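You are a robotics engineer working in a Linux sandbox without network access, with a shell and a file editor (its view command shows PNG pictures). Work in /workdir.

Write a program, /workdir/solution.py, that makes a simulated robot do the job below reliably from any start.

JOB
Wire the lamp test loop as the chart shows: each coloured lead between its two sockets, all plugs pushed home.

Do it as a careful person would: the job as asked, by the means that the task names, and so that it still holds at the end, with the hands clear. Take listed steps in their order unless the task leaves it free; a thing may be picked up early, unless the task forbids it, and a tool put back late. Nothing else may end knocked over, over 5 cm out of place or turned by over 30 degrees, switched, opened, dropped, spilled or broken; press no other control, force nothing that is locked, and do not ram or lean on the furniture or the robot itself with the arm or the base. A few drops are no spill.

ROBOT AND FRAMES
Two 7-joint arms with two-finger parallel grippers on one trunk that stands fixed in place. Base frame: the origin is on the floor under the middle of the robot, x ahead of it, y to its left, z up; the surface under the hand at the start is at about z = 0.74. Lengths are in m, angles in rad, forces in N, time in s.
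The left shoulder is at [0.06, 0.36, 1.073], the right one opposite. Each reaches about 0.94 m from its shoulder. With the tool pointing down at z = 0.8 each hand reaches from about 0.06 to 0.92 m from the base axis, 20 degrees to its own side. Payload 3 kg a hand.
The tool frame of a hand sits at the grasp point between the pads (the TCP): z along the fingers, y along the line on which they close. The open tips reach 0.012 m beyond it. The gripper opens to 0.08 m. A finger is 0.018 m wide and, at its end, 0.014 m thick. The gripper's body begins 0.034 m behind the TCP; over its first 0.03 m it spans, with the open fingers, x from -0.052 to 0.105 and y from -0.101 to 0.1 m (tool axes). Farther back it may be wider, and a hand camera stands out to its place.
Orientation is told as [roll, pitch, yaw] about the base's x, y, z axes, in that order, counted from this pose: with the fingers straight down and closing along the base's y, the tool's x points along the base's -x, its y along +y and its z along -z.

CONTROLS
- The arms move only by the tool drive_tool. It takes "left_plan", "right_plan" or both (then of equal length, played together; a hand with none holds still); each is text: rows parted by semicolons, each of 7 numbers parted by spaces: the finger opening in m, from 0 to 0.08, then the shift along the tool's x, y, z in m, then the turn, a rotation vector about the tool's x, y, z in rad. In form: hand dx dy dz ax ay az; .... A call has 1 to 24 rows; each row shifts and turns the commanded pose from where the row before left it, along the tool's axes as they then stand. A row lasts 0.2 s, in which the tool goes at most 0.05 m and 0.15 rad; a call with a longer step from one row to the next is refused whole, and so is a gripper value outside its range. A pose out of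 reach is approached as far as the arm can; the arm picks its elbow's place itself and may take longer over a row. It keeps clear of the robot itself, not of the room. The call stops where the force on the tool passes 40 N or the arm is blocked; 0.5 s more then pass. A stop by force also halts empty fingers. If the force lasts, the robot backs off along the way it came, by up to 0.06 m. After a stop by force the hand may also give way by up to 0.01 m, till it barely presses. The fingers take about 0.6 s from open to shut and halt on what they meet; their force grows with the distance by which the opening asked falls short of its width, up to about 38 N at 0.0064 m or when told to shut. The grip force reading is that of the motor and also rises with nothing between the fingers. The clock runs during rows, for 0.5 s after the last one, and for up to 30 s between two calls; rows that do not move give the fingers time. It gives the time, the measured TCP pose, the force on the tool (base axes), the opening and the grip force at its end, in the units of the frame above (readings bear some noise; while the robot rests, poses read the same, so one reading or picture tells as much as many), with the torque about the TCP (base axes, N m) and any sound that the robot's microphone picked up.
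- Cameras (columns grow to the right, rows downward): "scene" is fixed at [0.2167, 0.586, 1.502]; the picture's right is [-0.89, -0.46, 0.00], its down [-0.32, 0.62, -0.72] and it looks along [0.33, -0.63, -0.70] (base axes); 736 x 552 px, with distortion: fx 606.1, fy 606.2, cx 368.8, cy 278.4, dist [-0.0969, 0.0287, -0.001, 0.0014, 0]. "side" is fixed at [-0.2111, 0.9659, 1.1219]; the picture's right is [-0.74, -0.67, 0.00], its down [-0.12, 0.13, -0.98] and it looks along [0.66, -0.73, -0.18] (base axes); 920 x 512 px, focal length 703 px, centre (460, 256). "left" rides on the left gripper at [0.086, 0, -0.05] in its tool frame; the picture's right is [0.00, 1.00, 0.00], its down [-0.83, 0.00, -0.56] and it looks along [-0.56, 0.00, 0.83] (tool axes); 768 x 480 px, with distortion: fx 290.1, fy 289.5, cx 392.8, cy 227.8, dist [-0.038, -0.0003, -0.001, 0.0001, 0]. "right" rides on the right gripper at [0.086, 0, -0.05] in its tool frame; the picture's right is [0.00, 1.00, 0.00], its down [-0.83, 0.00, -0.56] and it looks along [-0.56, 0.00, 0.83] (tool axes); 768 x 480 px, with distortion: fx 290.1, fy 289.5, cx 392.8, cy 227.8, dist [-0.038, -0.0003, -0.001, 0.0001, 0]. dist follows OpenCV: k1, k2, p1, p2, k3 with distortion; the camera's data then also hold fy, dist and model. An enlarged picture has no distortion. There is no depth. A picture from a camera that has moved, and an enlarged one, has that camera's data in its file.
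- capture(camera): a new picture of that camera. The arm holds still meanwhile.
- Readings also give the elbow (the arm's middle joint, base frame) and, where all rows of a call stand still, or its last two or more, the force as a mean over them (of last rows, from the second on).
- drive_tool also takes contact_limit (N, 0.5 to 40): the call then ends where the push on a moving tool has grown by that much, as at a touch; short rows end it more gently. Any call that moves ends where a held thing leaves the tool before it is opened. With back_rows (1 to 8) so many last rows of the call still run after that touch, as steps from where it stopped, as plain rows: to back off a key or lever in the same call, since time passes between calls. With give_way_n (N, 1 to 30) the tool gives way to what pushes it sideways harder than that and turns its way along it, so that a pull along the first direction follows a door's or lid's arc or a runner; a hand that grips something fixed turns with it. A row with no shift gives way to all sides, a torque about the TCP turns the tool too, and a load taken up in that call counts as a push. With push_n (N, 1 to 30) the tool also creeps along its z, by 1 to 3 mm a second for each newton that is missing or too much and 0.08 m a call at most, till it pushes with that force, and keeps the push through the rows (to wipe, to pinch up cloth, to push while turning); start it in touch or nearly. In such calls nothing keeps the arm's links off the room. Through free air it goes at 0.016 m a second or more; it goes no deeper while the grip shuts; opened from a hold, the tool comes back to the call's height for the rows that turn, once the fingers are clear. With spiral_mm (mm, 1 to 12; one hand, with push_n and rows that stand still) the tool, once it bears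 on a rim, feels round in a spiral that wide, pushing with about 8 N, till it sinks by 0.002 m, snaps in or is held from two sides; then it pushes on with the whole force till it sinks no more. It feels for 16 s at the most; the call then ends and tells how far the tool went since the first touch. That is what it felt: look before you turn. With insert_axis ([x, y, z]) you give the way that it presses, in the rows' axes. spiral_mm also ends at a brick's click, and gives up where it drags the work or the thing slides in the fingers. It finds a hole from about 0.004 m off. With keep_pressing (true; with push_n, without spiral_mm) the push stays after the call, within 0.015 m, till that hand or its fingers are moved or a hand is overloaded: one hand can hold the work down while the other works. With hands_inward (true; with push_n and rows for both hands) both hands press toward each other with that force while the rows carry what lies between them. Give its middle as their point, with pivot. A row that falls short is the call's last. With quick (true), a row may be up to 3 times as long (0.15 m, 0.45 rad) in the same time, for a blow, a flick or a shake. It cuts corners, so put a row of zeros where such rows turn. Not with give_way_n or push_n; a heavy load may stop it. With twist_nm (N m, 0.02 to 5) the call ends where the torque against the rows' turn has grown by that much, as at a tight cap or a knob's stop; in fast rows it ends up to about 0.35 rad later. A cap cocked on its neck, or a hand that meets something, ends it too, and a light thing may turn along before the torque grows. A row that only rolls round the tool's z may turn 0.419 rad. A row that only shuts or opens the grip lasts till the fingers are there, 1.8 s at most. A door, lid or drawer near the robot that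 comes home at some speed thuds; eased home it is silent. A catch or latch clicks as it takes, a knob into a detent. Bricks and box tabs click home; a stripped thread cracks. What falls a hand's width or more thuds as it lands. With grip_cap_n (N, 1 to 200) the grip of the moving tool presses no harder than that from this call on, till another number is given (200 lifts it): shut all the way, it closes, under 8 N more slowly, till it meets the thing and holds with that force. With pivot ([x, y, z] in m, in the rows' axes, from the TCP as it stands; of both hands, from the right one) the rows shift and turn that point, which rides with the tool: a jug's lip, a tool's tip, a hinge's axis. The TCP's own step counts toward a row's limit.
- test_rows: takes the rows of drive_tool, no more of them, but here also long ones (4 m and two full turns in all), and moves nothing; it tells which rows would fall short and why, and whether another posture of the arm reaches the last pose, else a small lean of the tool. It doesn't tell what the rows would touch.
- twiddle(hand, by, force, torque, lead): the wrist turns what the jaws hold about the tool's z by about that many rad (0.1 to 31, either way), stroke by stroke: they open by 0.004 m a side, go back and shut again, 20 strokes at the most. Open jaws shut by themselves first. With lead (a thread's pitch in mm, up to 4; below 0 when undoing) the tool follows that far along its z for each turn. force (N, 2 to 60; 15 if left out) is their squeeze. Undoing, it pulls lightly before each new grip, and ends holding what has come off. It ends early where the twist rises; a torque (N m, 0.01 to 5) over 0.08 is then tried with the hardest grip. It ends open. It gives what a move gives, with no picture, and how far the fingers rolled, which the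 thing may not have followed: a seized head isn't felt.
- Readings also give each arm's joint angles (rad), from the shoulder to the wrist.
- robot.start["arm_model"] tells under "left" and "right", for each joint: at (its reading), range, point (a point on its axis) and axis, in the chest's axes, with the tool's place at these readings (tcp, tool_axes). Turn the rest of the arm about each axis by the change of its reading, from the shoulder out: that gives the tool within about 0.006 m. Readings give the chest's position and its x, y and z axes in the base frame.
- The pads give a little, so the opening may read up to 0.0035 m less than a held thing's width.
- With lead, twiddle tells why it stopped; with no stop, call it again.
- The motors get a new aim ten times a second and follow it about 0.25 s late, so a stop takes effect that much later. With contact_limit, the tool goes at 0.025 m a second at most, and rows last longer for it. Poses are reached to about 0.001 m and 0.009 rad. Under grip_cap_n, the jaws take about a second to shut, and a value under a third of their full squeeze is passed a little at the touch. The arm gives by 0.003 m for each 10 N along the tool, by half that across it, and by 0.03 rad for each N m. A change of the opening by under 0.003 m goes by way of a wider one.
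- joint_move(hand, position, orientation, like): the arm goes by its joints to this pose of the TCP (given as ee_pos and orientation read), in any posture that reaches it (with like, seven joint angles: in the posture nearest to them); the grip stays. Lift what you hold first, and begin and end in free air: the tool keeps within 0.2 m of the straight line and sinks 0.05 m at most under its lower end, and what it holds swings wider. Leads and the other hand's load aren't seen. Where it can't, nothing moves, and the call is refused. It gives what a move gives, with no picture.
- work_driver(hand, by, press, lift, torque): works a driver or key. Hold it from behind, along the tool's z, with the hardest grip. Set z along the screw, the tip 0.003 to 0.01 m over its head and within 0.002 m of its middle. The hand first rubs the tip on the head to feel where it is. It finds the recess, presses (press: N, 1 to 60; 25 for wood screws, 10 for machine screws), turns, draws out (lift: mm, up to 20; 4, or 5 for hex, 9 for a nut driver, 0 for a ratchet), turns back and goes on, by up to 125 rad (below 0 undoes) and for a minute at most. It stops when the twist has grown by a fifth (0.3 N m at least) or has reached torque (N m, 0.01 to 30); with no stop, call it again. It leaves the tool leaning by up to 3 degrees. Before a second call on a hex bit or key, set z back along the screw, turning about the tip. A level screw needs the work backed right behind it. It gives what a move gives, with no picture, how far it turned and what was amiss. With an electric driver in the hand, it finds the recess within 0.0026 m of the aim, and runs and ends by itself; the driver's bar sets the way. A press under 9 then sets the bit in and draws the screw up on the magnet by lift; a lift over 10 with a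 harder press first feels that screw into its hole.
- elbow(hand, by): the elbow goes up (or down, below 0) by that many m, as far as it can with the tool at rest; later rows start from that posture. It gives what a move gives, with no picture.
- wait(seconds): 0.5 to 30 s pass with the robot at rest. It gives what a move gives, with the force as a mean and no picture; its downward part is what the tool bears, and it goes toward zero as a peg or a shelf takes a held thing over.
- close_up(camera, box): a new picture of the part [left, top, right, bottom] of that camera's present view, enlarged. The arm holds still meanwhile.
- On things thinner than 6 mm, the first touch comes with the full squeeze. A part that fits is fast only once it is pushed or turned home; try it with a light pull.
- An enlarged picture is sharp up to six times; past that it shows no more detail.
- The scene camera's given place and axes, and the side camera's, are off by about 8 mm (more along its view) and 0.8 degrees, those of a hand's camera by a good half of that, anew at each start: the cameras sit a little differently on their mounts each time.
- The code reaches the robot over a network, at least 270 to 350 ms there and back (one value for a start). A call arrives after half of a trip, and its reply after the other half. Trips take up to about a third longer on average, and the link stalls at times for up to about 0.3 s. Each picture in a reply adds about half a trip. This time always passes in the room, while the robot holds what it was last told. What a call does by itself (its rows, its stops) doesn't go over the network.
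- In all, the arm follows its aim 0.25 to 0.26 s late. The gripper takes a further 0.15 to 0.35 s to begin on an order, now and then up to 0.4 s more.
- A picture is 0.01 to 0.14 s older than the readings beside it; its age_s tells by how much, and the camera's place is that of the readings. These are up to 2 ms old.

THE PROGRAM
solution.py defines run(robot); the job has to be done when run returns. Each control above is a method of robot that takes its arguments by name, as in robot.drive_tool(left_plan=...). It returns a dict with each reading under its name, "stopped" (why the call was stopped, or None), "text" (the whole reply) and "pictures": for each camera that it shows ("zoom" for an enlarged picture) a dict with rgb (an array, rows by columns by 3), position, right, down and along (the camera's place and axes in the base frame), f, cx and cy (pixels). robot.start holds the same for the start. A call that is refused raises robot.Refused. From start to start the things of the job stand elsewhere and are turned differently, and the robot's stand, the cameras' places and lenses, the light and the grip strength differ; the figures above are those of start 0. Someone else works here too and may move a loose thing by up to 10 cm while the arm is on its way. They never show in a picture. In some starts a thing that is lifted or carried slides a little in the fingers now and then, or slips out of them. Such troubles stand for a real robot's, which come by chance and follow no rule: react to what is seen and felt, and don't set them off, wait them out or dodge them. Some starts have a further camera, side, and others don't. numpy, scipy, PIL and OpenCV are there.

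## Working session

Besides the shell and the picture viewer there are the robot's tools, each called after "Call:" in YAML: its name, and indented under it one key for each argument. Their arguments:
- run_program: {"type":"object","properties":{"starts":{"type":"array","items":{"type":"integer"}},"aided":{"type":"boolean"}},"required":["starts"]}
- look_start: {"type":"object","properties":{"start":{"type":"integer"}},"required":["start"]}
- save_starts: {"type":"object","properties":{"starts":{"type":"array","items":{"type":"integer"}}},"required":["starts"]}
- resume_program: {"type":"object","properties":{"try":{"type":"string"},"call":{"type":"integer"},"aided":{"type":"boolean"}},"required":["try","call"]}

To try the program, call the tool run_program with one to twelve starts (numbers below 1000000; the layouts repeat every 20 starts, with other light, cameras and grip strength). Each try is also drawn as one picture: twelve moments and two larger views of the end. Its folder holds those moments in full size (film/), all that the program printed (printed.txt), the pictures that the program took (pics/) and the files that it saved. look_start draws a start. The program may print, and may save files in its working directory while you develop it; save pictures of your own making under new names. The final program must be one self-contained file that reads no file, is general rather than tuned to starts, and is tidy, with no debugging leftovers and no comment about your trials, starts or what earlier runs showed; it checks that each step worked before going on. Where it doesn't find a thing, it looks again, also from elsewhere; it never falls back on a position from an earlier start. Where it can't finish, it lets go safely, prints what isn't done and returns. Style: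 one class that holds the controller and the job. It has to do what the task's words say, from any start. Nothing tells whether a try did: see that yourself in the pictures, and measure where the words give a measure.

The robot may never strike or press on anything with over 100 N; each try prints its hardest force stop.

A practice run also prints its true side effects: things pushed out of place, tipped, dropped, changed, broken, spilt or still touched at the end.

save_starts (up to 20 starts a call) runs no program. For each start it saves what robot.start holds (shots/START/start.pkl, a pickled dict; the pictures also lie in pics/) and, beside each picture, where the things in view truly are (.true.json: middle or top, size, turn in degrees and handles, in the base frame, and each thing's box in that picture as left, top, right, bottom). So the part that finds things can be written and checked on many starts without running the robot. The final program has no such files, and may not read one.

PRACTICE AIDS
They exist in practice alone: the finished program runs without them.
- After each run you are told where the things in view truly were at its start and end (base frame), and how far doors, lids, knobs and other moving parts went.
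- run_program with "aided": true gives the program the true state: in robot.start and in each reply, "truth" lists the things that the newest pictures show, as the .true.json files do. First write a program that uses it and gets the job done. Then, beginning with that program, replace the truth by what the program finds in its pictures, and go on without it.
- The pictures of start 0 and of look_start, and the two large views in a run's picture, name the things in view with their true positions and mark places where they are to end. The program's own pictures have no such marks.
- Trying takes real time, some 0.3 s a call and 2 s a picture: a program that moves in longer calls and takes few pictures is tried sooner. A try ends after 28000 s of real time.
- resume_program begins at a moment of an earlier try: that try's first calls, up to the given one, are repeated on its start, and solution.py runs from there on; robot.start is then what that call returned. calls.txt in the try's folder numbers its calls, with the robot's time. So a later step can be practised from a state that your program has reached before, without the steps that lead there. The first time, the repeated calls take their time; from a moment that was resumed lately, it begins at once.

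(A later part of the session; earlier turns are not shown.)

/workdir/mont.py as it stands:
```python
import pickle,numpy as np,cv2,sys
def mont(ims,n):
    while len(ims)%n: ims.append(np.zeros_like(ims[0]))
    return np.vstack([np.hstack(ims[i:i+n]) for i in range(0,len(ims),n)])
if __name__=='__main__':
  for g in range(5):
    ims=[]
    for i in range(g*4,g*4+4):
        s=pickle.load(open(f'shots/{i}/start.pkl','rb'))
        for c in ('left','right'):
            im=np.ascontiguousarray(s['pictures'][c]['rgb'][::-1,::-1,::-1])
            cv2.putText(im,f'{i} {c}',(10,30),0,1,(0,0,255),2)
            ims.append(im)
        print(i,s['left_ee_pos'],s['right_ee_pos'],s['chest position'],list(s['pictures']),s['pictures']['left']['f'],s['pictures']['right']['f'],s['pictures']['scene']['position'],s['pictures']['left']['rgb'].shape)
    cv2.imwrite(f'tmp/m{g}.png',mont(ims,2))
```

View /workdir/tmp/m.png

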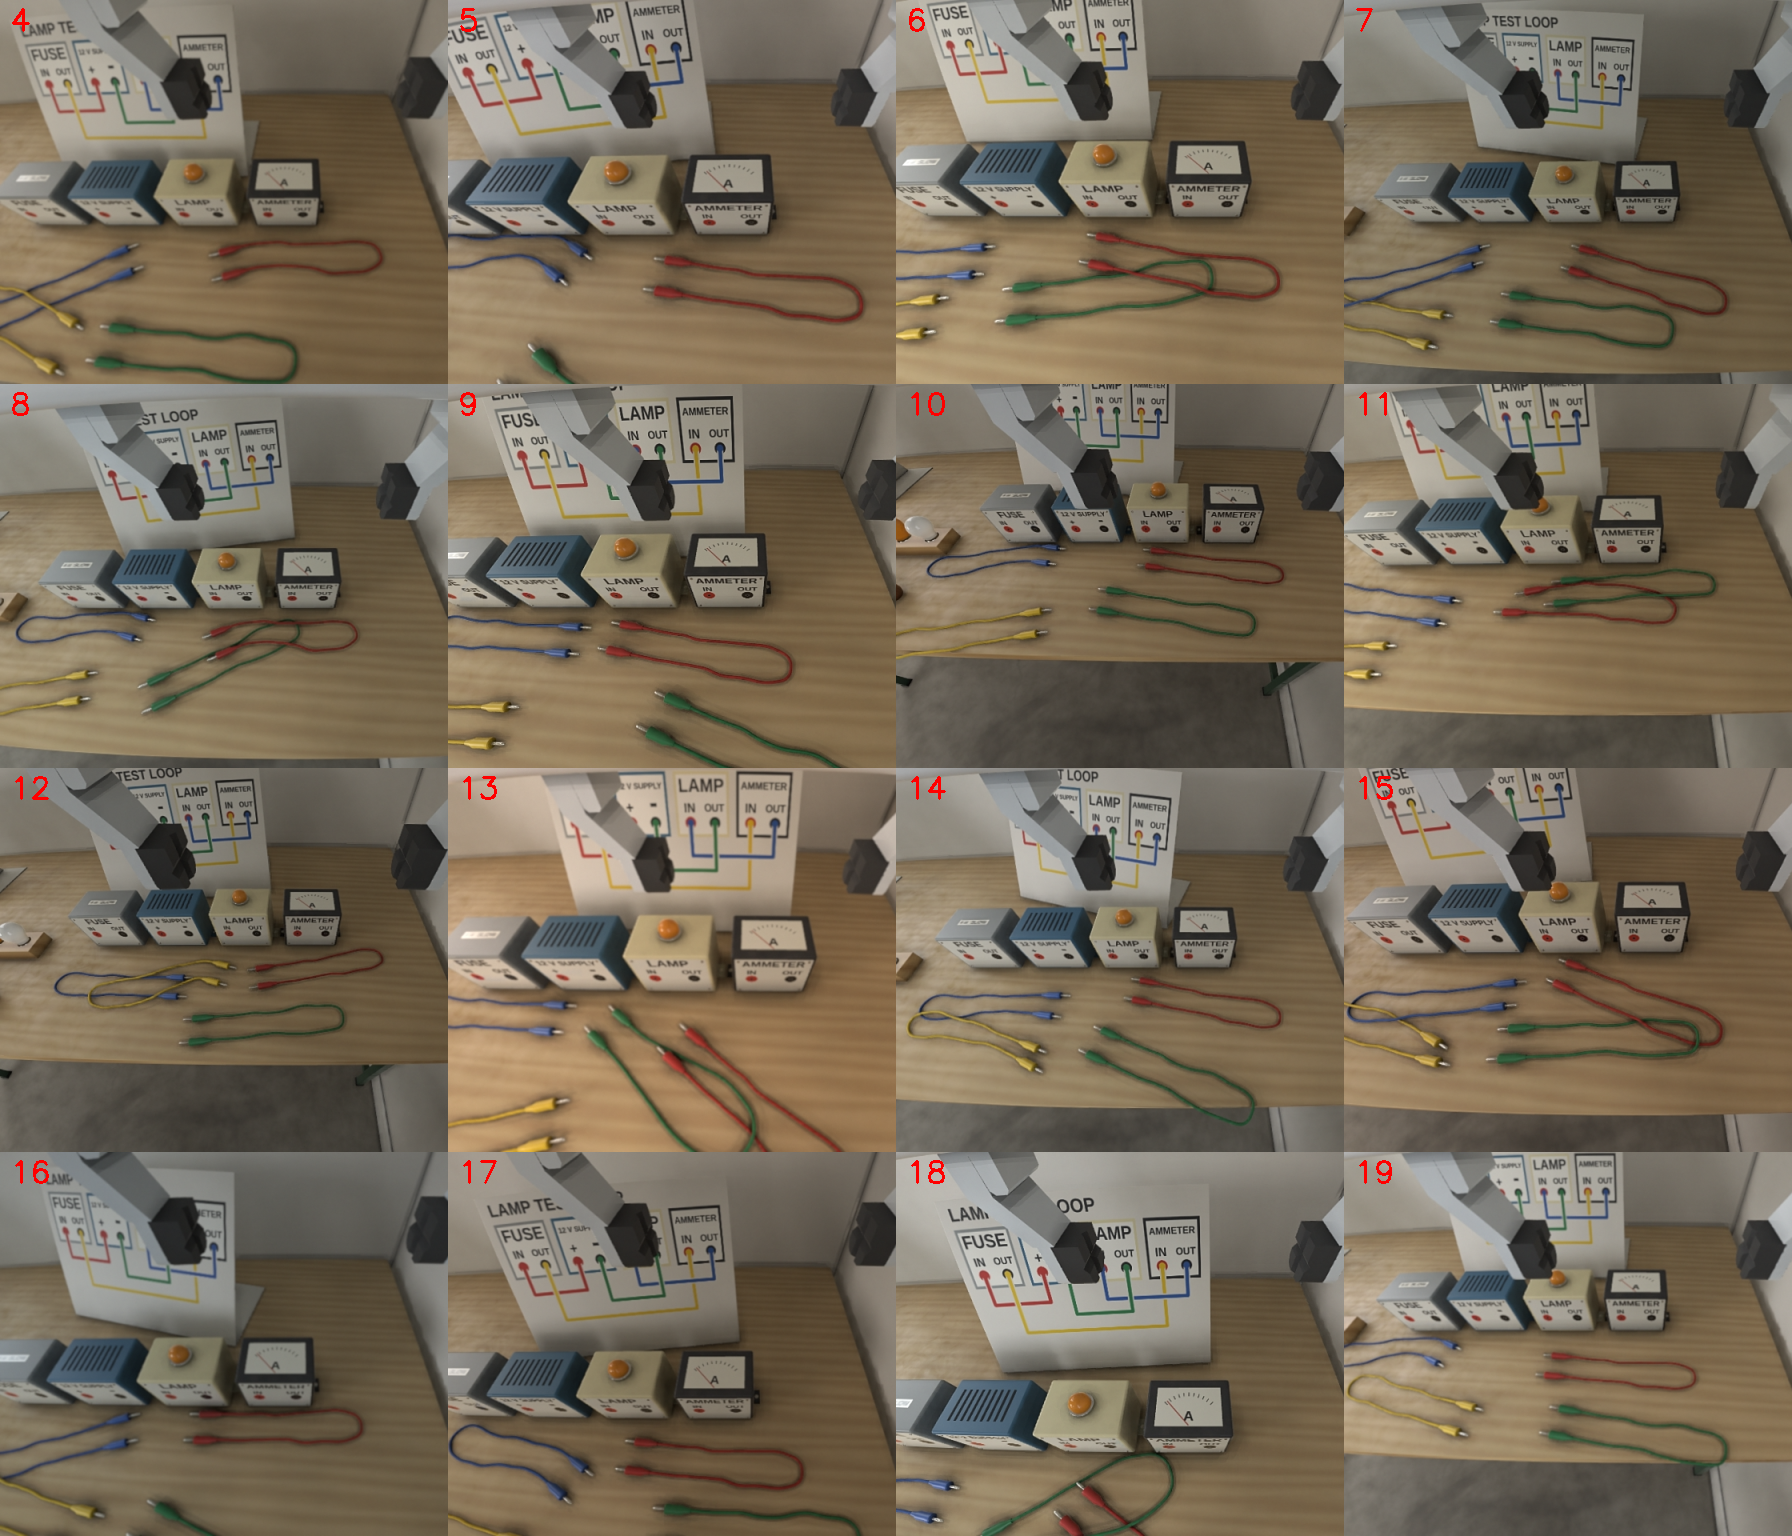

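```bash
cd /workdir && cat > base.py <<'E'
import numpy as np, cv2, pickle, time
from scipy.spatial.transform import Rotation as Rot
R0=np.diag([-1.,1,-1])
def ori(yaw=0,tilt=0,roll=0):
    return Rot.from_euler('z',yaw,degrees=True).as_matrix()@Rot.from_euler('x',roll,degrees=True).as_matrix()@Rot.from_euler('y',-tilt,degrees=True).as_matrix()@R0
class B:
    def __init__(s,robot):
        s.r=robot; s.s=robot.start; s.w={h:min(.08,s.s[h+'_width']) for h in('left','right')}; s.log=[]
    def pose(s,h):
        return np.array(s.s[h+'_ee_pos']),Rot.from_euler('xyz',s.s[h+'_orientation']).as_matrix()@R0
    def rows(s,h,p,R,step=.04,turn=.13):
        p0,Ra=s.pose(h); rv=Rot.from_matrix(Ra.T@R).as_rotvec()
        n=int(max(1,np.ceil(np.linalg.norm(p-p0)/step),np.ceil(np.linalg.norm(rv)/turn)))
        out=[]
        for i in range(n):
            Ri=Ra@Rot.from_rotvec(rv*i/n).as_matrix()
            out.append([s.w[h],*(Ri.T@(p-p0)/n),*(rv/n)])
        return out
    def drive(s,h,rows,**k):
        for i in range(0,len(rows),24):
            t=time.time()
            s.s=s.r.drive_tool(**{h+'_plan':'; '.join(' '.join(f'{v:.5f}' for v in r) for r in rows[i:i+24])},**k)
            if s.s['stopped']: print('STOP',s.s['stopped']); break
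    def move(s,h,p,R,step=.04,hold=0,**k):
        p=np.array(p,float)
        s.drive(h,s.rows(h,p,R,step)+[[s.w[h],0,0,0,0,0,0]]*hold,**k)
        q,Q=s.pose(h)
        print('move',h,s.s['time_s'],p.round(4),'err mm',((q-p)*1e3).round(1),'rot',np.degrees(Rot.from_matrix(Q@R.T).as_rotvec()).round(2),'F',s.s[h+'_contact_force'],'w',s.s[h+'_width'],s.s[h+'_joint angles'])
    def grip(s,h,w,n=1,**k):
        s.w[h]=w; s.drive(h,[[w,0,0,0,0,0,0]]*n,**k); print('grip',s.s['time_s'],s.s[h+'_width'],s.s[h+'_grasp_force'],s.s[h+'_contact_force'])
    def cap(s,c,tag,box=None):
        r=s.r.capture(camera=c) if box is None else s.r.close_up(camera=c,box=[int(b) for b in box])
        s.log.append((tag,c,box,r,{k:v for k,v in s.s.items() if k!='pictures'}))
        return r
    def save(s): pickle.dump(s.log,open('log.pkl','wb'))
def proj(pic,P):
    d=np.array(P)-pic['position']; z=d@pic['along']; x=d@pic['right']/z; y=d@pic['down']/z
    k=pic.get('dist',np.zeros(5)); r2=x*x+y*y; g=1+k[0]*r2+k[1]*r2*r2
    return np.array([pic['cx']+pic['f']*(x*g+2*k[2]*x*y+k[3]*(r2+2*x*x)),pic['cy']+pic.get('fy',pic['f'])*(y*g+k[2]*(r2+2*y*y)+2*k[3]*x*y)])
E
cat base.py > solution.py; cat >> solution.py <<'E'
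def run(robot):
    b=B(robot); h='right'
    b.move('left',[.42,.40,1.0],ori())
    print(b.s.keys(), list(b.s['pictures'])); print(b.s['text'])
    b.move(h,[.52,-.06,.88],ori())
    r=b.cap(h,'a'); print(r.keys(), r['text'])
    u=proj(r['pictures'][h],[.548,-.093,.746])
    r=b.cap(h,'plugs',[u[0]-64,u[1]-48,u[0]+64,u[1]+48]); print(r.keys(), r['text'],{k:(v if k!='rgb' else v.shape) for k,v in r['pictures']['zoom'].items()})
    b.move(h,[.58,-.10,.81],ori(0,15))
    r=b.cap(h,'b')
    u=proj(r['pictures'][h],[.64,-.10,.775])
    r=b.cap(h,'sock',[u[0]-128,u[1]-80,u[0]+128,u[1]+80])
    b.move(h,[.526,-.10,.80],ori(90,0))
    r=b.cap(h,'c')
    b.move(h,[.526,-.10,.80],ori(0,-30))
    r=b.cap(h,'d')
    u=proj(r['pictures'][h],[.526,-.091,.746])
    r=b.cap(h,'plug',[u[0]-80,u[1]-50,u[0]+80,u[1]+50])
    b.grip(h,.013)
    r=b.cap(h,'e')
    r=b.cap(h,'fing',[300,290,490,440])
    print(r.get('truth'))
    b.save()
E
```

```text
(no output)
```

Call:
run_program:
  starts: [0]
  aided: true

```text
start 0: the program ran to its end; ended at 18 s after 15 calls; force stops 0; side effects: none; picture: runs/002_start0/film.png
truly, at the start (base frame, m): red test lead middle [0.531, -0.246, 0.743]; red banana plug middle [0.526, -0.091, 0.746], turned 87.0 degrees; red banana plug middle [0.57, -0.096, 0.746], turned 66.0 degrees; yellow test lead middle [0.455, 0.226, 0.743]; yellow banana plug middle [0.414, 0.075, 0.746], turned 104.0 degrees; yellow banana plug middle [0.457, 0.069, 0.746], turned 83.0 degrees; blue test lead middle [0.557, 0.155, 0.743]; blue banana plug middle [0.55, -0.001, 0.746], turned 96.0 degrees; blue banana plug middle [0.594, 0.004, 0.746], turned 85.0 degrees; green test lead middle [0.397, -0.233, 0.742]; green banana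 plug middle [0.411, -0.078, 0.746], turned -5.0 degrees; green banana plug middle [0.454, -0.088, 0.746], turned 2.0 degrees; opal round bulb middle [0.63, 0.434, 0.783], turned 90.0 degrees; brown bulb holder middle [0.49, 0.445, 0.765], turned 90.0 degrees; amber round bulb middle [0.63, 0.506, 0.783], turned 90.0 degrees
truly, at the end (base frame, m): red test lead middle [0.531, -0.246, 0.743]; red banana plug middle [0.526, -0.091, 0.746], turned 87.0 degrees; red banana plug middle [0.57, -0.096, 0.746], turned 66.0 degrees; yellow test lead middle [0.455, 0.226, 0.743]; yellow banana plug middle [0.414, 0.075, 0.746], turned 104.0 degrees; yellow banana plug middle [0.457, 0.069, 0.746], turned 83.0 degrees; blue test lead middle [0.557, 0.155, 0.743]; blue banana plug middle [0.55, -0.001, 0.746], turned 96.0 degrees; blue banana plug middle [0.594, 0.004, 0.746], turned 85.0 degrees; green test lead middle [0.397, -0.233, 0.742]; green banana plug middle [0.411, -0.078, 0.746], turned -5.0 degrees; green banana plug middle [0.454, -0.088, 0.746], turned 2.0 degrees; brown bulb holder middle [0.49, 0.445, 0.765], turned 90.0 degrees; black bulb holder middle [0.49, 0.515, 0.765], turned 90.0 degrees; opal round bulb middle [0.63, 0.434, 0.783], turned 90.0 degrees; cream bulb holder middle [0.49, 0.585, 0.765], turned 90.0 degrees
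ed test lead', 'centre': [0.531, -0.246, 0.743], 'corners': [[0.503, -0.353, 0.742], [0.534, -0.357, 0.742], [0.567, -0.122, 0.746], [0.523, -0.117, 0.746]], 'top_z': 0.746}, {'name': 'red banana plug', 'centre': [0.526, -0.091, 0.746], 'size': [0.013, 0.013, 0.054], 'yaw': 87.0, 'tilt': 90, 'foot_top_z': [0.74, 0.753]}, {'name': 'red banana plug', 'centre': [0.57, -0.096, 0.746], 'size': [0.013, 0.013, 0.054], 'yaw': 66.0, 'tilt': 90, 'foot_top_z': [0.74, 0.753]}, {'name': 'yellow test lead', 'centre': [0.455, 0.226, 0.743], 'corners': [[0.417, 0.102, 0.746], [0.461, 0.096, 0.746], [0.484, 0.339, 0.742], [0.455, 0.34, 0.742]], 'top_z': 0.746}, {'name': 'yellow banana plug', 'centre': [0.414, 0.075, 0.746], 'size': [0.013, 0.013, 0.054], 'yaw': 104.0, 'tilt': 90, 'foot_top_z': [0.74, 0.753]}, {'name': 'yellow banana plug', 'centre': [0.457, 0.069, 0.746], 'size': [0.013, 0.013, 0.054], 'yaw': 83.0, 'tilt': 90, 'foot_top_z': [0.74, 0.753]}, {'name': 'blue test lead', 'centre': [0.557, 0.155, 0.743], 'corners': [[0.533, 0.265, 0.742], [0.548, 0.026, 0.746], [0.591, 0.031, 0.746], [0.566, 0.265, 0.742]], 'top_z': 0.746}, {'name': 'blue banana plug', 'centre': [0.55, -0.001, 0.746], 'size': [0.013, 0.013, 0.054], 'yaw': 96.0, 'tilt': 90, 'foot_top_z': [0.74, 0.753]}, {'name': 'blue banana plug', 'centre': [0.594, 0.004, 0.746], 'size': [0.013, 0.013, 0.054], 'yaw': 85.0, 'tilt': 90, 'foot_top_z': [0.74, 0.753]}, {'name': 'green test lead', 'centre': [0.397, -0.233, 0.742], 'corners': [[0.352, -0.333, 0.739], [0.387, -0.344, 0.742], [0.448, -0.114, 0.746], [0.405, -0.104, 0.746]], 'top_z': 0.746}, {'name': 'green banana plug', 'centre': [0.411, -0.078, 0.746], 'size': [0.013, 0.013, 0.054], 'yaw': -5.0, 'tilt': 90, 'foot_top_z': [0.74, 0.753]}, {'name': 'green banana plug', 'centre':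 [0.454, -0.088, 0.746], 'size': [0.013, 0.013, 0.054], 'yaw': 2.0, 'tilt': 90, 'foot_top_z': [0.74, 0.753]}, {'name': 'brown bulb holder', 'centre': [0.49, 0.445, 0.765], 'size': [0.038, 0.038, 0.05], 'yaw': 90.0, 'tilt': 0, 'foot_top_z': [0.74, 0.79]}, {'name': 'black bulb holder', 'centre': [0.49, 0.515, 0.765], 'size': [0.038, 0.038, 0.05], 'yaw': 90.0, 'tilt': 0, 'foot_top_z': [0.74, 0.79]}, {'name': 'opal round bulb', 'centre': [0.63, 0.434, 0.783], 'size': [0.044, 0.045, 0.076], 'yaw': 90.0, 'tilt': 0, 'foot_top_z': [0.745, 0.821]}, {'name': 'cream bulb holder', 'centre': [0.49, 0.585, 0.765], 'size': [0.038, 0.038, 0.05], 'yaw': 90.0, 'tilt': 0, 'foot_top_z': [0.74, 0.79]}]
```

```bash
cd /workdir; ls runs/002_start0 runs/002_start0/pics; cut -c1-700 runs/002_start0/printed.txt | head -70; cut -c1-150 runs/002_start0/calls.txt
```

```text
runs/002_start0:
calls.txt
film
film.png
log.pkl
pics
printed.txt
solution.py

runs/002_start0/pics:
000_left.json
000_left.png
000_right.json
000_right.png
000_scene.json
000_scene.png
000_side.json
000_side.png
003_right.json
003_right.png
004_zoom.json
004_zoom.png
007_right.json
007_right.png
008_zoom.json
008_zoom.png
010_right.json
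010_right.png
013_right.json
013_right.png
014_zoom.json
014_zoom.png
016_right.json
016_right.png
017_zoom.json
017_zoom.png
move left 1.9 [0.42 0.4  1.  ] err mm [-0.6  1.  -0.9] rot [-0.06 -0.11 -0.11] F [-0.1, -0.7, 0.0] w 0.0798 [-0.019, -0.483, -0.099, 2.754, -0.058, 0.869, -0.072]
dict_keys(['stopped', 'text', 'time_s', 'left_ee_pos', 'left_orientation', 'left_contact_force', 'left_ft_torque', 'left_width', 'left_grasp_force', 'left_joint angles', 'left_elbow', 'right_ee_pos', 'right_orientation', 'right_contact_force', 'right_ft_torque', 'right_width', 'right_grasp_force', 'right_joint angles', 'right_elbow', "left joints allow a turn about the tool's z of", 'chest position', 'chest axes', 'truth', 'pictures']) []
time_s: 1.9
left_ee_pos: [0.4194, 0.401, 0.9991]
left_orientation: [-0.001, -0.002, -0.002]
left_contact_force: [-0.1, -0.7, 0.0]
left_ft_torque: [0.02, -0.02, -0.01]
left_width: 0.0798
left_grasp_force: 0.0
left_joint angles: [-0.019, -0.483, -0.099, 2.754, -0.058, 0.869, -0.072]
left_elbow: [-0.0141, 0.3664, 1.3916]
right_ee_pos: [0.4686, -0.2295, 1.0482]
right_orientation: [0.0, 0.0, 0.0]
right_contact_force: [-0.1, 0.4, -0.3]
right_ft_torque: [0.02, -0.05, 0.01]
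right_width: 0.08
right_grasp_force: 0.0
right_joint angles: [0.182, -0.333, 0.122, 2.487, 0.049, 0.986, 0.271]
right_elbow: [0.0338, -0.3539, 1.3984]
left joints allow a turn about the tool's z of: [4.363, -2.967]
chest position: [0.0001, -0.0003, 1.073]
chest axes: [[1.0, 0.0001, -0.0001], [-0.0001, 1.0, 0.0001], [0.0001, -0.0001, 1.0]]
move right 4.1 [ 0.52 -0.06  0.88] err mm [-0.6 -0.9 -0.6] rot [-0.11  0.11  0.11] F [-0.5, 0.1, 0.9] w 0.08 [0.323, 0.305, 0.251, 2.225, -0.129, 0.627, 0.667]
dict_keys(['stopped', 'text', 'taken', 'truth', 'pictures']) taken
dict_keys(['stopped', 'text', '4.96 times; it has an f, cx and cy of its own', 'truth', 'pictures']) 4.96 times; it has an f, cx and cy of its own {'position': array([ 0.4327, -0.0613,  0.9297]), 'right': array([-3.e-04,  1.e+00,  5.e-04]), 'down': array([0.8274, 0.    , 0.5616]), 'along': array([ 5.616e-01,  6.000e-04, -8.274e-01]), 'f': 1439.2, 'cx': 598.0, 'cy': 293.7, 'age_s': 0.044, 'rgb': (480, 768, 3)}
move right 6.5 [ 0.58 -0.1   0.81] err mm [-0.8  0.6  0.2] rot [ 0.06  0.1  -0.1 ] F [0.2, -0.3, 0.2] w 0.08 [0.463, 0.494, -0.028, 2.225, -0.475, 0.209, 0.895]
move right 10.8 [ 0.526 -0.1    0.8  ] err mm [0.5 0.6 0.6] rot [0.11 0.   0.18] F [-0.2, 0.0, -0.5] w 0.08 [-0.087, 0.534, 0.546, 2.236, -0.572, 0.506, -0.667]
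move right 14.6 [ 0.526 -0.1    0.8  ] err mm [ 0.3 -1.3 -1.7] rot [ 0.    0.14 -0.4 ] F [0.3, 0.1, 0.9] w 0.08 [0.079, 0.677, 0.389, 1.873, -0.021, 1.11, 0.466]
grip 17.3 0.0128 0.1 [0.5, 0.1, 0.4]
[{'name': 'red test lead', 'centre': [0.531, -0.246, 0.743], 'corners': [[0.503, -0.353, 0.742], [0.534, -0.357, 0.742], [0.567, -0.122, 0.746], [0.523, -0.117, 0.746]], 'top_z': 0.746}, {'name': 'red banana plug', 'centre': [0.526, -0.091, 0.746], 'size': [0.013, 0.013, 0.054], 'yaw': 87.0, 'tilt': 90, 'foot_top_z': [0.74, 0.753]}, {'name': 'red banana plug', 'centre': [0.57, -0.096, 0.746], 'size': [0.013, 0.013, 0.054], 'yaw': 66.0, 'tilt': 90, 'foot_top_z': [0.74, 0.753]}, {'name': 'yellow test lead', 'centre': [0.455, 0.226, 0.743], 'corners': [[0.417, 0.102, 0.746], [0.461, 0.096, 0.746], [0.484, 0.339, 0.742], [0.455, 0.34, 0.742]], 'top_z': 0.746}, {'name': 'yellow banana plug', 'cen
1 1.9 s drive_tool
2 4.1 s drive_tool
3 4.4 s capture
4 4.9 s close_up
5 6.5 s drive_tool
6 6.8 s capture
7 7.2 s close_up
8 10.8 s drive_tool
9 11.1 s capture
10 14.6 s drive_tool
11 14.9 s capture
12 15.4 s close_up
13 17.3 s drive_tool
14 17.6 s capture
15 18.1 s close_up
```

```bash
cd /workdir && cat > show.py <<'E'
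import sys,cv2,numpy as np,glob,os
from mont import mont
# show.py dir ncols scale idx...
d=sys.argv[1]; n=int(sys.argv[2]); sc=float(sys.argv[3]); ims=[]
if not os.path.isdir(d): d=glob.glob(f'runs/{int(d):03d}_*')[0]
for k in sys.argv[4:]:
    for f in sorted(glob.glob(f'{d}/pics/{int(k):03d}_*.png')):
        im=cv2.imread(f)
        if 'scene' not in f and 'side' not in f: im=im[::-1,::-1]
        c=np.zeros((480,768,3),np.uint8); s=min(768/im.shape[1],480/im.shape[0]); im=cv2.resize(im,None,fx=s,fy=s); c[:im.shape[0],:im.shape[1]]=im[:480,:768]
        im=cv2.resize(c,None,fx=sc,fy=sc,interpolation=cv2.INTER_AREA)
        cv2.putText(im,os.path.basename(f)[:-4],(5,18),0,.6,(255,0,255),2); ims.append(im)
cv2.imwrite('tmp/m.png',mont(ims,n))
E
python3 show.py 2 2 1 3 4 7 8 10 14 16 17
```

```text
(no output)
```

View /workdir/tmp/m.png

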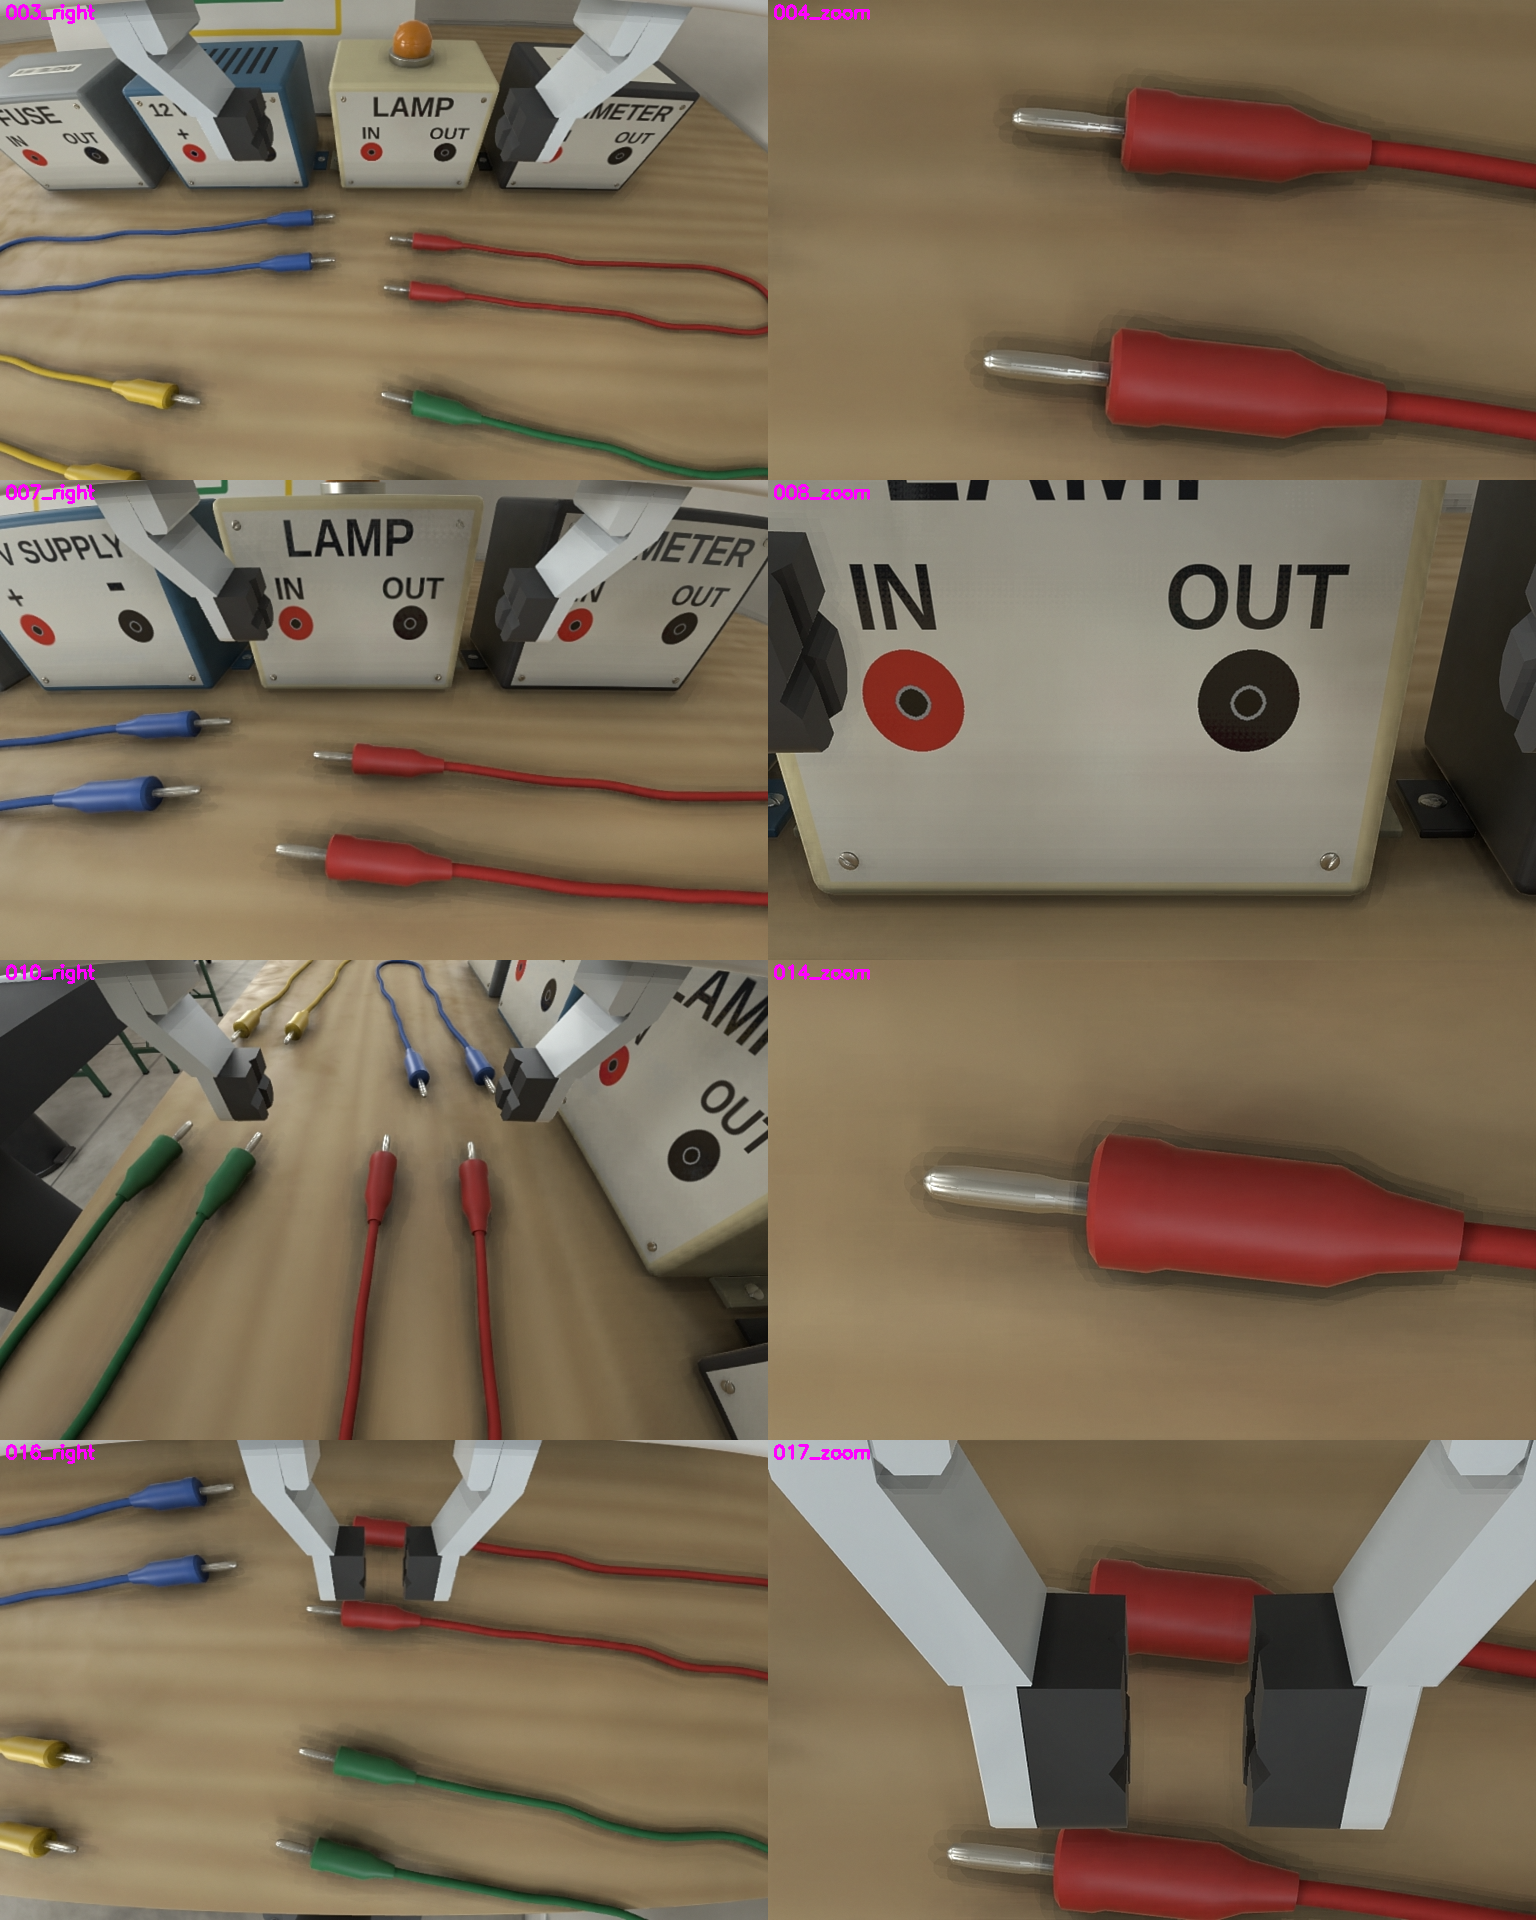

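```bash
cd /workdir && cat > t1.py <<'E'
from base import *
from scipy.optimize import least_squares
L=pickle.load(open('runs/002_start0/log.pkl','rb'))
V={}
for tag,c,box,r,st in L:
    p=list(r['pictures'].values())[0]
    R=Rot.from_euler('xyz',st['right_orientation']).as_matrix()@R0
    C=np.array([p['right'],p['down'],p['along']]).T
    print(tag,(R.T@(p['position']-st['right_ee_pos'])).round(4),(R.T@C).T.round(4).ravel(),st['right_ee_pos'],p['position'])
    V[tag]=p
def refine(p,u,v,rad):
    u=767-u;v=479-v
    g=p['rgb'][:,:,1].astype(float); x0,y0=int(u-rad*1.6),int(max(0,v-rad*1.6))
    w=g[y0:int(v+rad*1.6),x0:int(u+rad*1.6)]
    w=cv2.resize(w,None,fx=4,fy=4)
    m=(w<(np.percentile(w,80)+np.percentile(w,15))/2).astype(np.uint8)
    cs,_=cv2.findContours(m,cv2.RETR_EXTERNAL,cv2.CHAIN_APPROX_NONE)
    c=[c for c in cs if cv2.pointPolygonTest(c,((u-x0)*4.,(v-y0)*4.),False)>0][0]
    e=cv2.fitEllipse(c); print(np.array(e[1])/4)
    return (np.array(e[0])+.5)/4-.5+[x0,y0]
obs=[]
for t,k,u,v,r in [('a',0,35,157,13),('a',1,96,156,13),('a',4,371,151,11),('a',5,445,152,11),('a',7,622,154,12),('b',2,37,150,18),('b',3,136,146,18),('b',4,296,143,16),('b',5,410,142,18),('b',7,679,148,18),('c',4,614,105,20),('c',5,694,195,26),('c',3,549,35,14)]:
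    obs.append((t,k,refine(V[t],u,v,r)))
def cam(p,x):
    C=np.array([p['right'],p['down'],p['along']]).T; q=dict(p); q['position']=p['position']+C@x[:3]; C=C@Rot.from_rotvec(x[3:6]).as_matrix(); q['right'],q['down'],q['along']=C.T; return q
def S(x,k): 
    s=-(k//2-1.5)*x[10]-(k%2-.5)*x[11]
    return x[6:9]+s*np.array([-np.sin(x[9]),np.cos(x[9]),0])
def res(x): return np.concatenate([proj(cam(V[t],x),S(x,k))-u for t,k,u in obs]+[x[:3]/.005*.3,x[3:6]/.008*.3])
o=least_squares(res,[0,0,0,0,0,0,.65,0,.78,0,.13,.05]); x=o.x; print(x.round(4),o.fun.round(2))
def ray(p,u,v):
    K=np.array([[p['f'],0,p['cx']],[0,p.get('fy',p['f']),p['cy']],[0,0,1]]); n=cv2.undistortPoints(np.array([[[767.-u,479.-v]]]),K,p.get('dist',np.zeros(5)))[0,0]
    return p['right']*n[0]+p['down']*n[1]+p['along']
def hit(t,u,v,ax,val):
    p=cam(V[t],x); d=ray(p,u,v); return (p['position']+d*(val-p['position'][ax])/d[ax]).round(4)
for n,t,u,v in [('TL','b',213,23),('TR','b',483,20),('BL','b',263,207),('BR','b',452,207),('disc l','sock',1198-768,222),('disc r','sock',1300-768,222),('hole l','sock',1235-768,222),('hole r','sock',1262-768,222)]: print(n,hit(t,u,v,0,x[6]))
for n,u,v in [('tip',924,222),('front',1090,238),('c1',1108,176),('c2',1100,306),('collar end',1150,181),('barrel1',1338,207),('barrel2',1328,326),('t1',1390,236),('t2',1383,305),('tail1',1464,253),('tail2',1460,304),('cab1',1500,266),('cab2',1497,304),('p1',990,210),('p2',987,247)]: print(n,hit('plug',u-768,v,2,.7463))
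E
python3 t1.py
```

```text
a [ 0.0868 -0.0003 -0.0501] [-1.800e-03  1.000e+00 -2.300e-03 -8.264e-01 -2.800e-03 -5.630e-01
 -5.631e-01  8.000e-04  8.264e-01] [0.5194, -0.0609, 0.8794] [ 0.4327 -0.0613  0.9297]
plugs [ 0.0868 -0.0003 -0.0501] [-0.0017  1.     -0.0025 -0.8263 -0.0028 -0.5632 -0.5633  0.0011  0.8263] [0.5194, -0.0609, 0.8794] [ 0.4327 -0.0613  0.9297]
b [ 0.0865 -0.0001 -0.0502] [ 6.000e-04  1.000e+00 -9.000e-04 -8.261e-01  1.000e-04 -5.635e-01
 -5.635e-01  1.200e-03  8.261e-01] [0.5792, -0.0994, 0.8102] [ 0.4827 -0.0994  0.8365]
sock [ 0.0865 -0.     -0.0501] [ 7.000e-04  1.000e+00 -8.000e-04 -8.260e-01  1.000e-04 -5.637e-01
 -5.637e-01  1.100e-03  8.260e-01] [0.5792, -0.0994, 0.8102] [ 0.4827 -0.0993  0.8364]
c [ 0.0867  0.0006 -0.0503] [-2.600e-03  1.000e+00 -1.000e-04 -8.266e-01 -2.200e-03 -5.626e-01
 -5.626e-01 -1.300e-03  8.266e-01] [0.5265, -0.0994, 0.8006] [ 0.5262 -0.1862  0.8507]
d [ 0.0866 -0.0002 -0.0501] [ 0.0037  1.      0.001  -0.8265  0.0037 -0.5629 -0.5629  0.0013  0.8265] [0.5263, -0.1013, 0.7983] [ 0.4766 -0.1012  0.8851]
plug [ 0.0866 -0.0003 -0.0501] [ 0.0047  1.      0.0011 -0.8262  0.0045 -0.5632 -0.5632  0.0017  0.8262] [0.5263, -0.1013, 0.7983] [ 0.4766 -0.1013  0.8851]
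e [ 0.0865  0.     -0.0502] [ 4.000e-04  1.000e+00  6.000e-04 -8.273e-01  6.000e-04 -5.616e-01
 -5.616e-01 -3.000e-04  8.273e-01] [0.5264, -0.1012, 0.7983] [ 0.4766 -0.1012  0.8851]
fing [ 0.0865 -0.0001 -0.0502] [ 4.000e-04  1.000e+00  6.000e-04 -8.273e-01  6.000e-04 -5.616e-01
 -5.616e-01 -3.000e-04  8.273e-01] [0.5264, -0.1012, 0.7983] [ 0.4766 -0.1013  0.8851]
[11.30929375 28.57288361]
[12.5316     27.69904518]
[18.2695179  21.57516861]
[17.40899086 22.62015343]
[13.51590252 27.29606247]
[20.93693542 41.13787842]
[24.93573189 40.68754196]
[31.08574295 36.62730026]
[32.88908386 35.32101822]
[23.00712967 41.94029236]
[23.59548378 43.04071426]
[47.57829285 56.16423035]
[12.61301994 34.50106812]
[ 0.0029  0.0014 -0.0014 -0.0111  0.0056 -0.0035  0.6344 -0.0104  0.7849
 -0.0014  0.1475  0.0596] [-0.02  0.    0.12 -0.01 -0.23 -0.03  0.1  -0.04  0.1   0.1  -0.08  0.06
  0.22 -0.01 -0.32 -0.08  0.15 -0.07 -0.01  0.07 -0.24  1.14  0.23 -0.52
 -0.07 -0.57  0.17  0.09 -0.08 -0.42  0.21 -0.13]
TL [ 0.6344 -0.0276  0.8367]
TR [ 0.6344 -0.141   0.8369]
BL [ 0.6344 -0.0273  0.7457]
BR [ 0.6344 -0.1427  0.7457]
disc l [ 0.6344 -0.1048  0.7848]
disc r [ 0.6344 -0.123   0.7848]
hole l [ 0.6344 -0.1114  0.7848]
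hole r [ 0.6344 -0.1162  0.7848]
tip [ 0.5316 -0.0631  0.7463]
front [ 0.5298 -0.0807  0.7463]
c1 [ 0.5366 -0.0825  0.7463]
c2 [ 0.5225 -0.0818  0.7463]
collar end [ 0.536  -0.087   0.7463]
barrel1 [ 0.5332 -0.1069  0.7463]
barrel2 [ 0.5203 -0.1058  0.7463]
t1 [ 0.53   -0.1124  0.7463]
t2 [ 0.5226 -0.1116  0.7463]
tail1 [ 0.5282 -0.1202  0.7463]
tail2 [ 0.5227 -0.1197  0.7463]
cab1 [ 0.5267 -0.1239  0.7463]
cab2 [ 0.5227 -0.1236  0.7463]
p1 [ 0.5329 -0.0701  0.7463]
p2 [ 0.5288 -0.0698  0.7463]
```

```bash
cd /workdir && python3 -c "import mujoco" ; cat base.py > solution.py; cat >> solution.py <<'E'
def run(robot):
    b=B(robot); h='right'
    b.move('left',[.38,.42,1.0],ori())
    X=.634;Y=-.01
    def test(h,*poses):
        p,R=b.pose(h); rows=[]
        for q,Q in poses:
            rows.append([.08,*(R.T@(np.array(q)-p)),*Rot.from_matrix(R.T@Q).as_rotvec()]); p,R=np.array(q),Q
        t=time.time()
        r=robot.test_rows(**{h+'_plan':'; '.join(' '.join(f'{v:.5f}' for v in r) for r in rows)}); print('TEST',time.time()-t,{k:v for k,v in r.items()})
    test('left',([.55,-.1,.85],ori(45,20)),([.55,-.1,.76],ori(90,20)),([.55,-.1,.76],ori(130,20)),([.6,.2,.78],ori(0,20)))
    test('right',([.55,-.1,.85],ori(45,20)),([.55,-.1,.76],ori(90,20)),([.8,.3,.76],ori(0,20)))
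    test('right',([.55,-.1,.85],ori(45,20)),([.55,-.1,.76],ori(90,20)))
    b.move(h,[.40,-.02,.95],ori(0,28),hold=2); b.cap(h,'v')
    b.move(h,[X-.12,Y,1.0],ori(0,50),hold=2); b.cap(h,'chart')
    for d,y,z,yaw,tilt in [(.10,.05,.87,0,25),(.10,-.12,.87,0,25),(.14,-.05,.88,50,20),(.14,-.12,.88,-50,20),(.09,-.074,.86,0,-12),(.09,.074,.86,0,-12),(.05,-.074,.83,0,20)]:
        b.move(h,[X-d,Y+y,z],ori(yaw,tilt),hold=2); b.cap(h,'v')
    b.move(h,[.50,-.16,.80],ori(0,0))
    b.grip(h,.02)
    b.move(h,[.49,-.10,.762],ori(0,0))
    b.move(h,[.49,-.10,.745],ori(0,0),step=.001,contact_limit=3); print(b.s['text'])
    print(robot.wait(seconds=1)['text'])
    b.move(h,[.49,-.10,.765],ori(0,0))
    b.move(h,[.49,-.10,.765],ori(90,20))
    b.move(h,[.49,-.10,.745],ori(90,20),step=.001,contact_limit=3); print(b.s['text'])
    b.move(h,[.49,-.10,.80],ori(90,20))
    b.move(h,[.55,-.085,.78],ori(0,0))
    b.move(h,[.625,-.085,.78],ori(0,0),step=.0035,contact_limit=3); print(b.s['text'])
    b.move(h,[.57,-.085,.78],ori(0,15))
    b.move(h,[.63,-.085,.78],ori(0,15),step=.003,contact_limit=3); print(b.s['text'])
    b.cap('side','s',[400,200,640,380])
    b.move(h,[.55,-.085,.85],ori(0,15))
    b.save()
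E
```

```text
(no output)
```

Call:
run_program:
  starts: [0]

```text
start 0: the program ran to its end; ended at 64 s after 37 calls; force stops 0; side effects: none; picture: runs/003_start0/film.png
truly, at the start (base frame, m): red test lead middle [0.531, -0.246, 0.743]; red banana plug middle [0.526, -0.091, 0.746], turned 87.0 degrees; red banana plug middle [0.57, -0.096, 0.746], turned 66.0 degrees; yellow test lead middle [0.455, 0.226, 0.743]; yellow banana plug middle [0.414, 0.075, 0.746], turned 104.0 degrees; yellow banana plug middle [0.457, 0.069, 0.746], turned 83.0 degrees; blue test lead middle [0.557, 0.155, 0.743]; blue banana plug middle [0.55, -0.001, 0.746], turned 96.0 degrees; blue banana plug middle [0.594, 0.004, 0.746], turned 85.0 degrees; green test lead middle [0.397, -0.233, 0.742]; green banana plug middle [0.411, -0.078, 0.746], turned -5.0 degrees; green banana plug middle [0.454, -0.088, 0.746], turned 2.0 degrees; opal round bulb middle [0.63, 0.434, 0.783], turned 90.0 degrees; brown bulb holder middle [0.49, 0.445, 0.765], turned 90.0 degrees; amber round bulb middle [0.63, 0.506, 0.783], turned 90.0 degrees
truly, at the end (base frame, m): red test lead middle [0.531, -0.248, 0.743]; red banana plug middle [0.539, -0.095, 0.746], turned 47.0 degrees; red banana plug middle [0.57, -0.096, 0.746], turned 66.0 degrees; yellow test lead middle [0.455, 0.226, 0.743]; yellow banana plug middle [0.414, 0.075, 0.746], turned 104.0 degrees; yellow banana plug middle [0.457, 0.069, 0.746], turned 83.0 degrees; blue test lead middle [0.557, 0.155, 0.743]; blue banana plug middle [0.55, -0.001, 0.746], turned 96.0 degrees; blue banana plug middle [0.594, 0.004, 0.746], turned 85.0 degrees; green test lead middle [0.397, -0.233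, 0.742]; green banana plug middle [0.411, -0.078, 0.746], turned -5.0 degrees; green banana plug middle [0.454, -0.088, 0.746], turned 2.0 degrees; brown bulb holder middle [0.49, 0.445, 0.765], turned 90.0 degrees; black bulb holder middle [0.49, 0.515, 0.765], turned 90.0 degrees; cream bulb holder middle [0.49, 0.585, 0.765], turned 90.0 degrees; opal round bulb middle [0.63, 0.434, 0.783], turned 90.0 degrees
[-0.059, -0.627, -0.134, 2.854, -0.099, 0.915, -0.106]
left_elbow: [-0.0603, 0.3654, 1.3782]
right_ee_pos: [0.5832, -0.0838, 0.7799]
right_orientation: [-0.005, -0.005, 0.002]
right_contact_force: [-2.1, -0.1, 0.9]
right_ft_torque: [-0.06, -0.13, 0.02]
right_width: 0.0203
right_grasp_force: 0.0
right_joint angles: [0.007, 0.682, 0.461, 2.011, -0.559, 0.572, 0.857]
right_elbow: [0.3167, -0.3202, 1.2725]
right joints allow a turn about the tool's z of: [2.269, -4.887]
chest position: [-0.0001, -0.0002, 1.073]
chest axes: [[1.0, 0.0, 0.0001], [0.0, 1.0, 0.0], [-0.0001, 0.0, 1.0]]
hardest press of base, trunk or arm so far: 53 N
stops so far: 2
stopped in row 12 (right hand): the force on the tool changed by as much as was asked; the commanded pose now lies on the row's line, as far along as the tool got
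move right 58.7 [ 0.57  -0.085  0.78 ] err mm [-0.5 -0.6  0.8] rot [ 0.55 -0.01 -0.14] F [1.4, 0.0, 0.0] w 0.0203 [0.246, 0.585, 0.18, 2.161, -0.89, 0.243, 1.239]
STOP stopped in row 14 (right hand): the force on the tool changed by as much as was asked; the commanded pose now lies on the row's line, as far along as the tool got
move right 62.3 [ 0.63  -0.085  0.78 ] err mm [-24.7  -1.2   1.2] rot [-0.   -0.3  -0.11] F [0.3, -0.7, 2.2] w 0.0203 [0.209, 0.641, 0.206, 2.058, -0.836, 0.293, 1.15]
time_s: 62.3
left_ee_pos: [0.3793, 0.4193, 1.0005]
left_orientation: [0.0, 0.0, 0.0]
left_contact_force: [0.2, 0.2, -0.4]
left_ft_torque: [-0.01, 0.01, 0.01]
left_width: 0.0798
left_grasp_force: 0.2
left_joint angles: [-0.059, -0.627, -0.134, 2.852, -0.099, 0.915, -0.106]
left_elbow: [-0.0575, 0.3667, 1.3769]
right_ee_pos: [0.6053, -0.0862, 0.7812]
right_orientation: [0.0, -0.267, -0.002]
right_contact_force: [0.3, -0.7, 2.2]
right_ft_torque: [0.07, -0.1, 0.0]
right_width: 0.0203
right_grasp_force: 0.0
right_joint angles: [0.209, 0.641, 0.206, 2.058, -0.836, 0.293, 1.15]
right_elbow: [0.3032, -0.2914, 1.2792]
right joints allow a turn about the tool's z of: [2.269, -5.061]
chest position: [-0.0001, -0.0002, 1.073]
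chest axes: [[1.0, 0.0, 0.0001], [0.0, 1.0, 0.0], [-0.0001, 0.0, 1.0]]
hardest press of base, trunk or arm so far: 53 N
stops so far: 2
stopped in row 14 (right hand): the force on the tool changed by as much as was asked; the commanded pose now lies on the row's line, as far along as the tool got
move right 64.2 [ 0.55  -0.085  0.85 ] err mm [ 1.9  1.3 -1.8] rot [-0.11  0.16 -0.03] F [-0.1, 0.1, -0.2] w 0.0203 [0.164, 0.391, 0.307, 2.272, -0.735, 0.34, 1.114]
```

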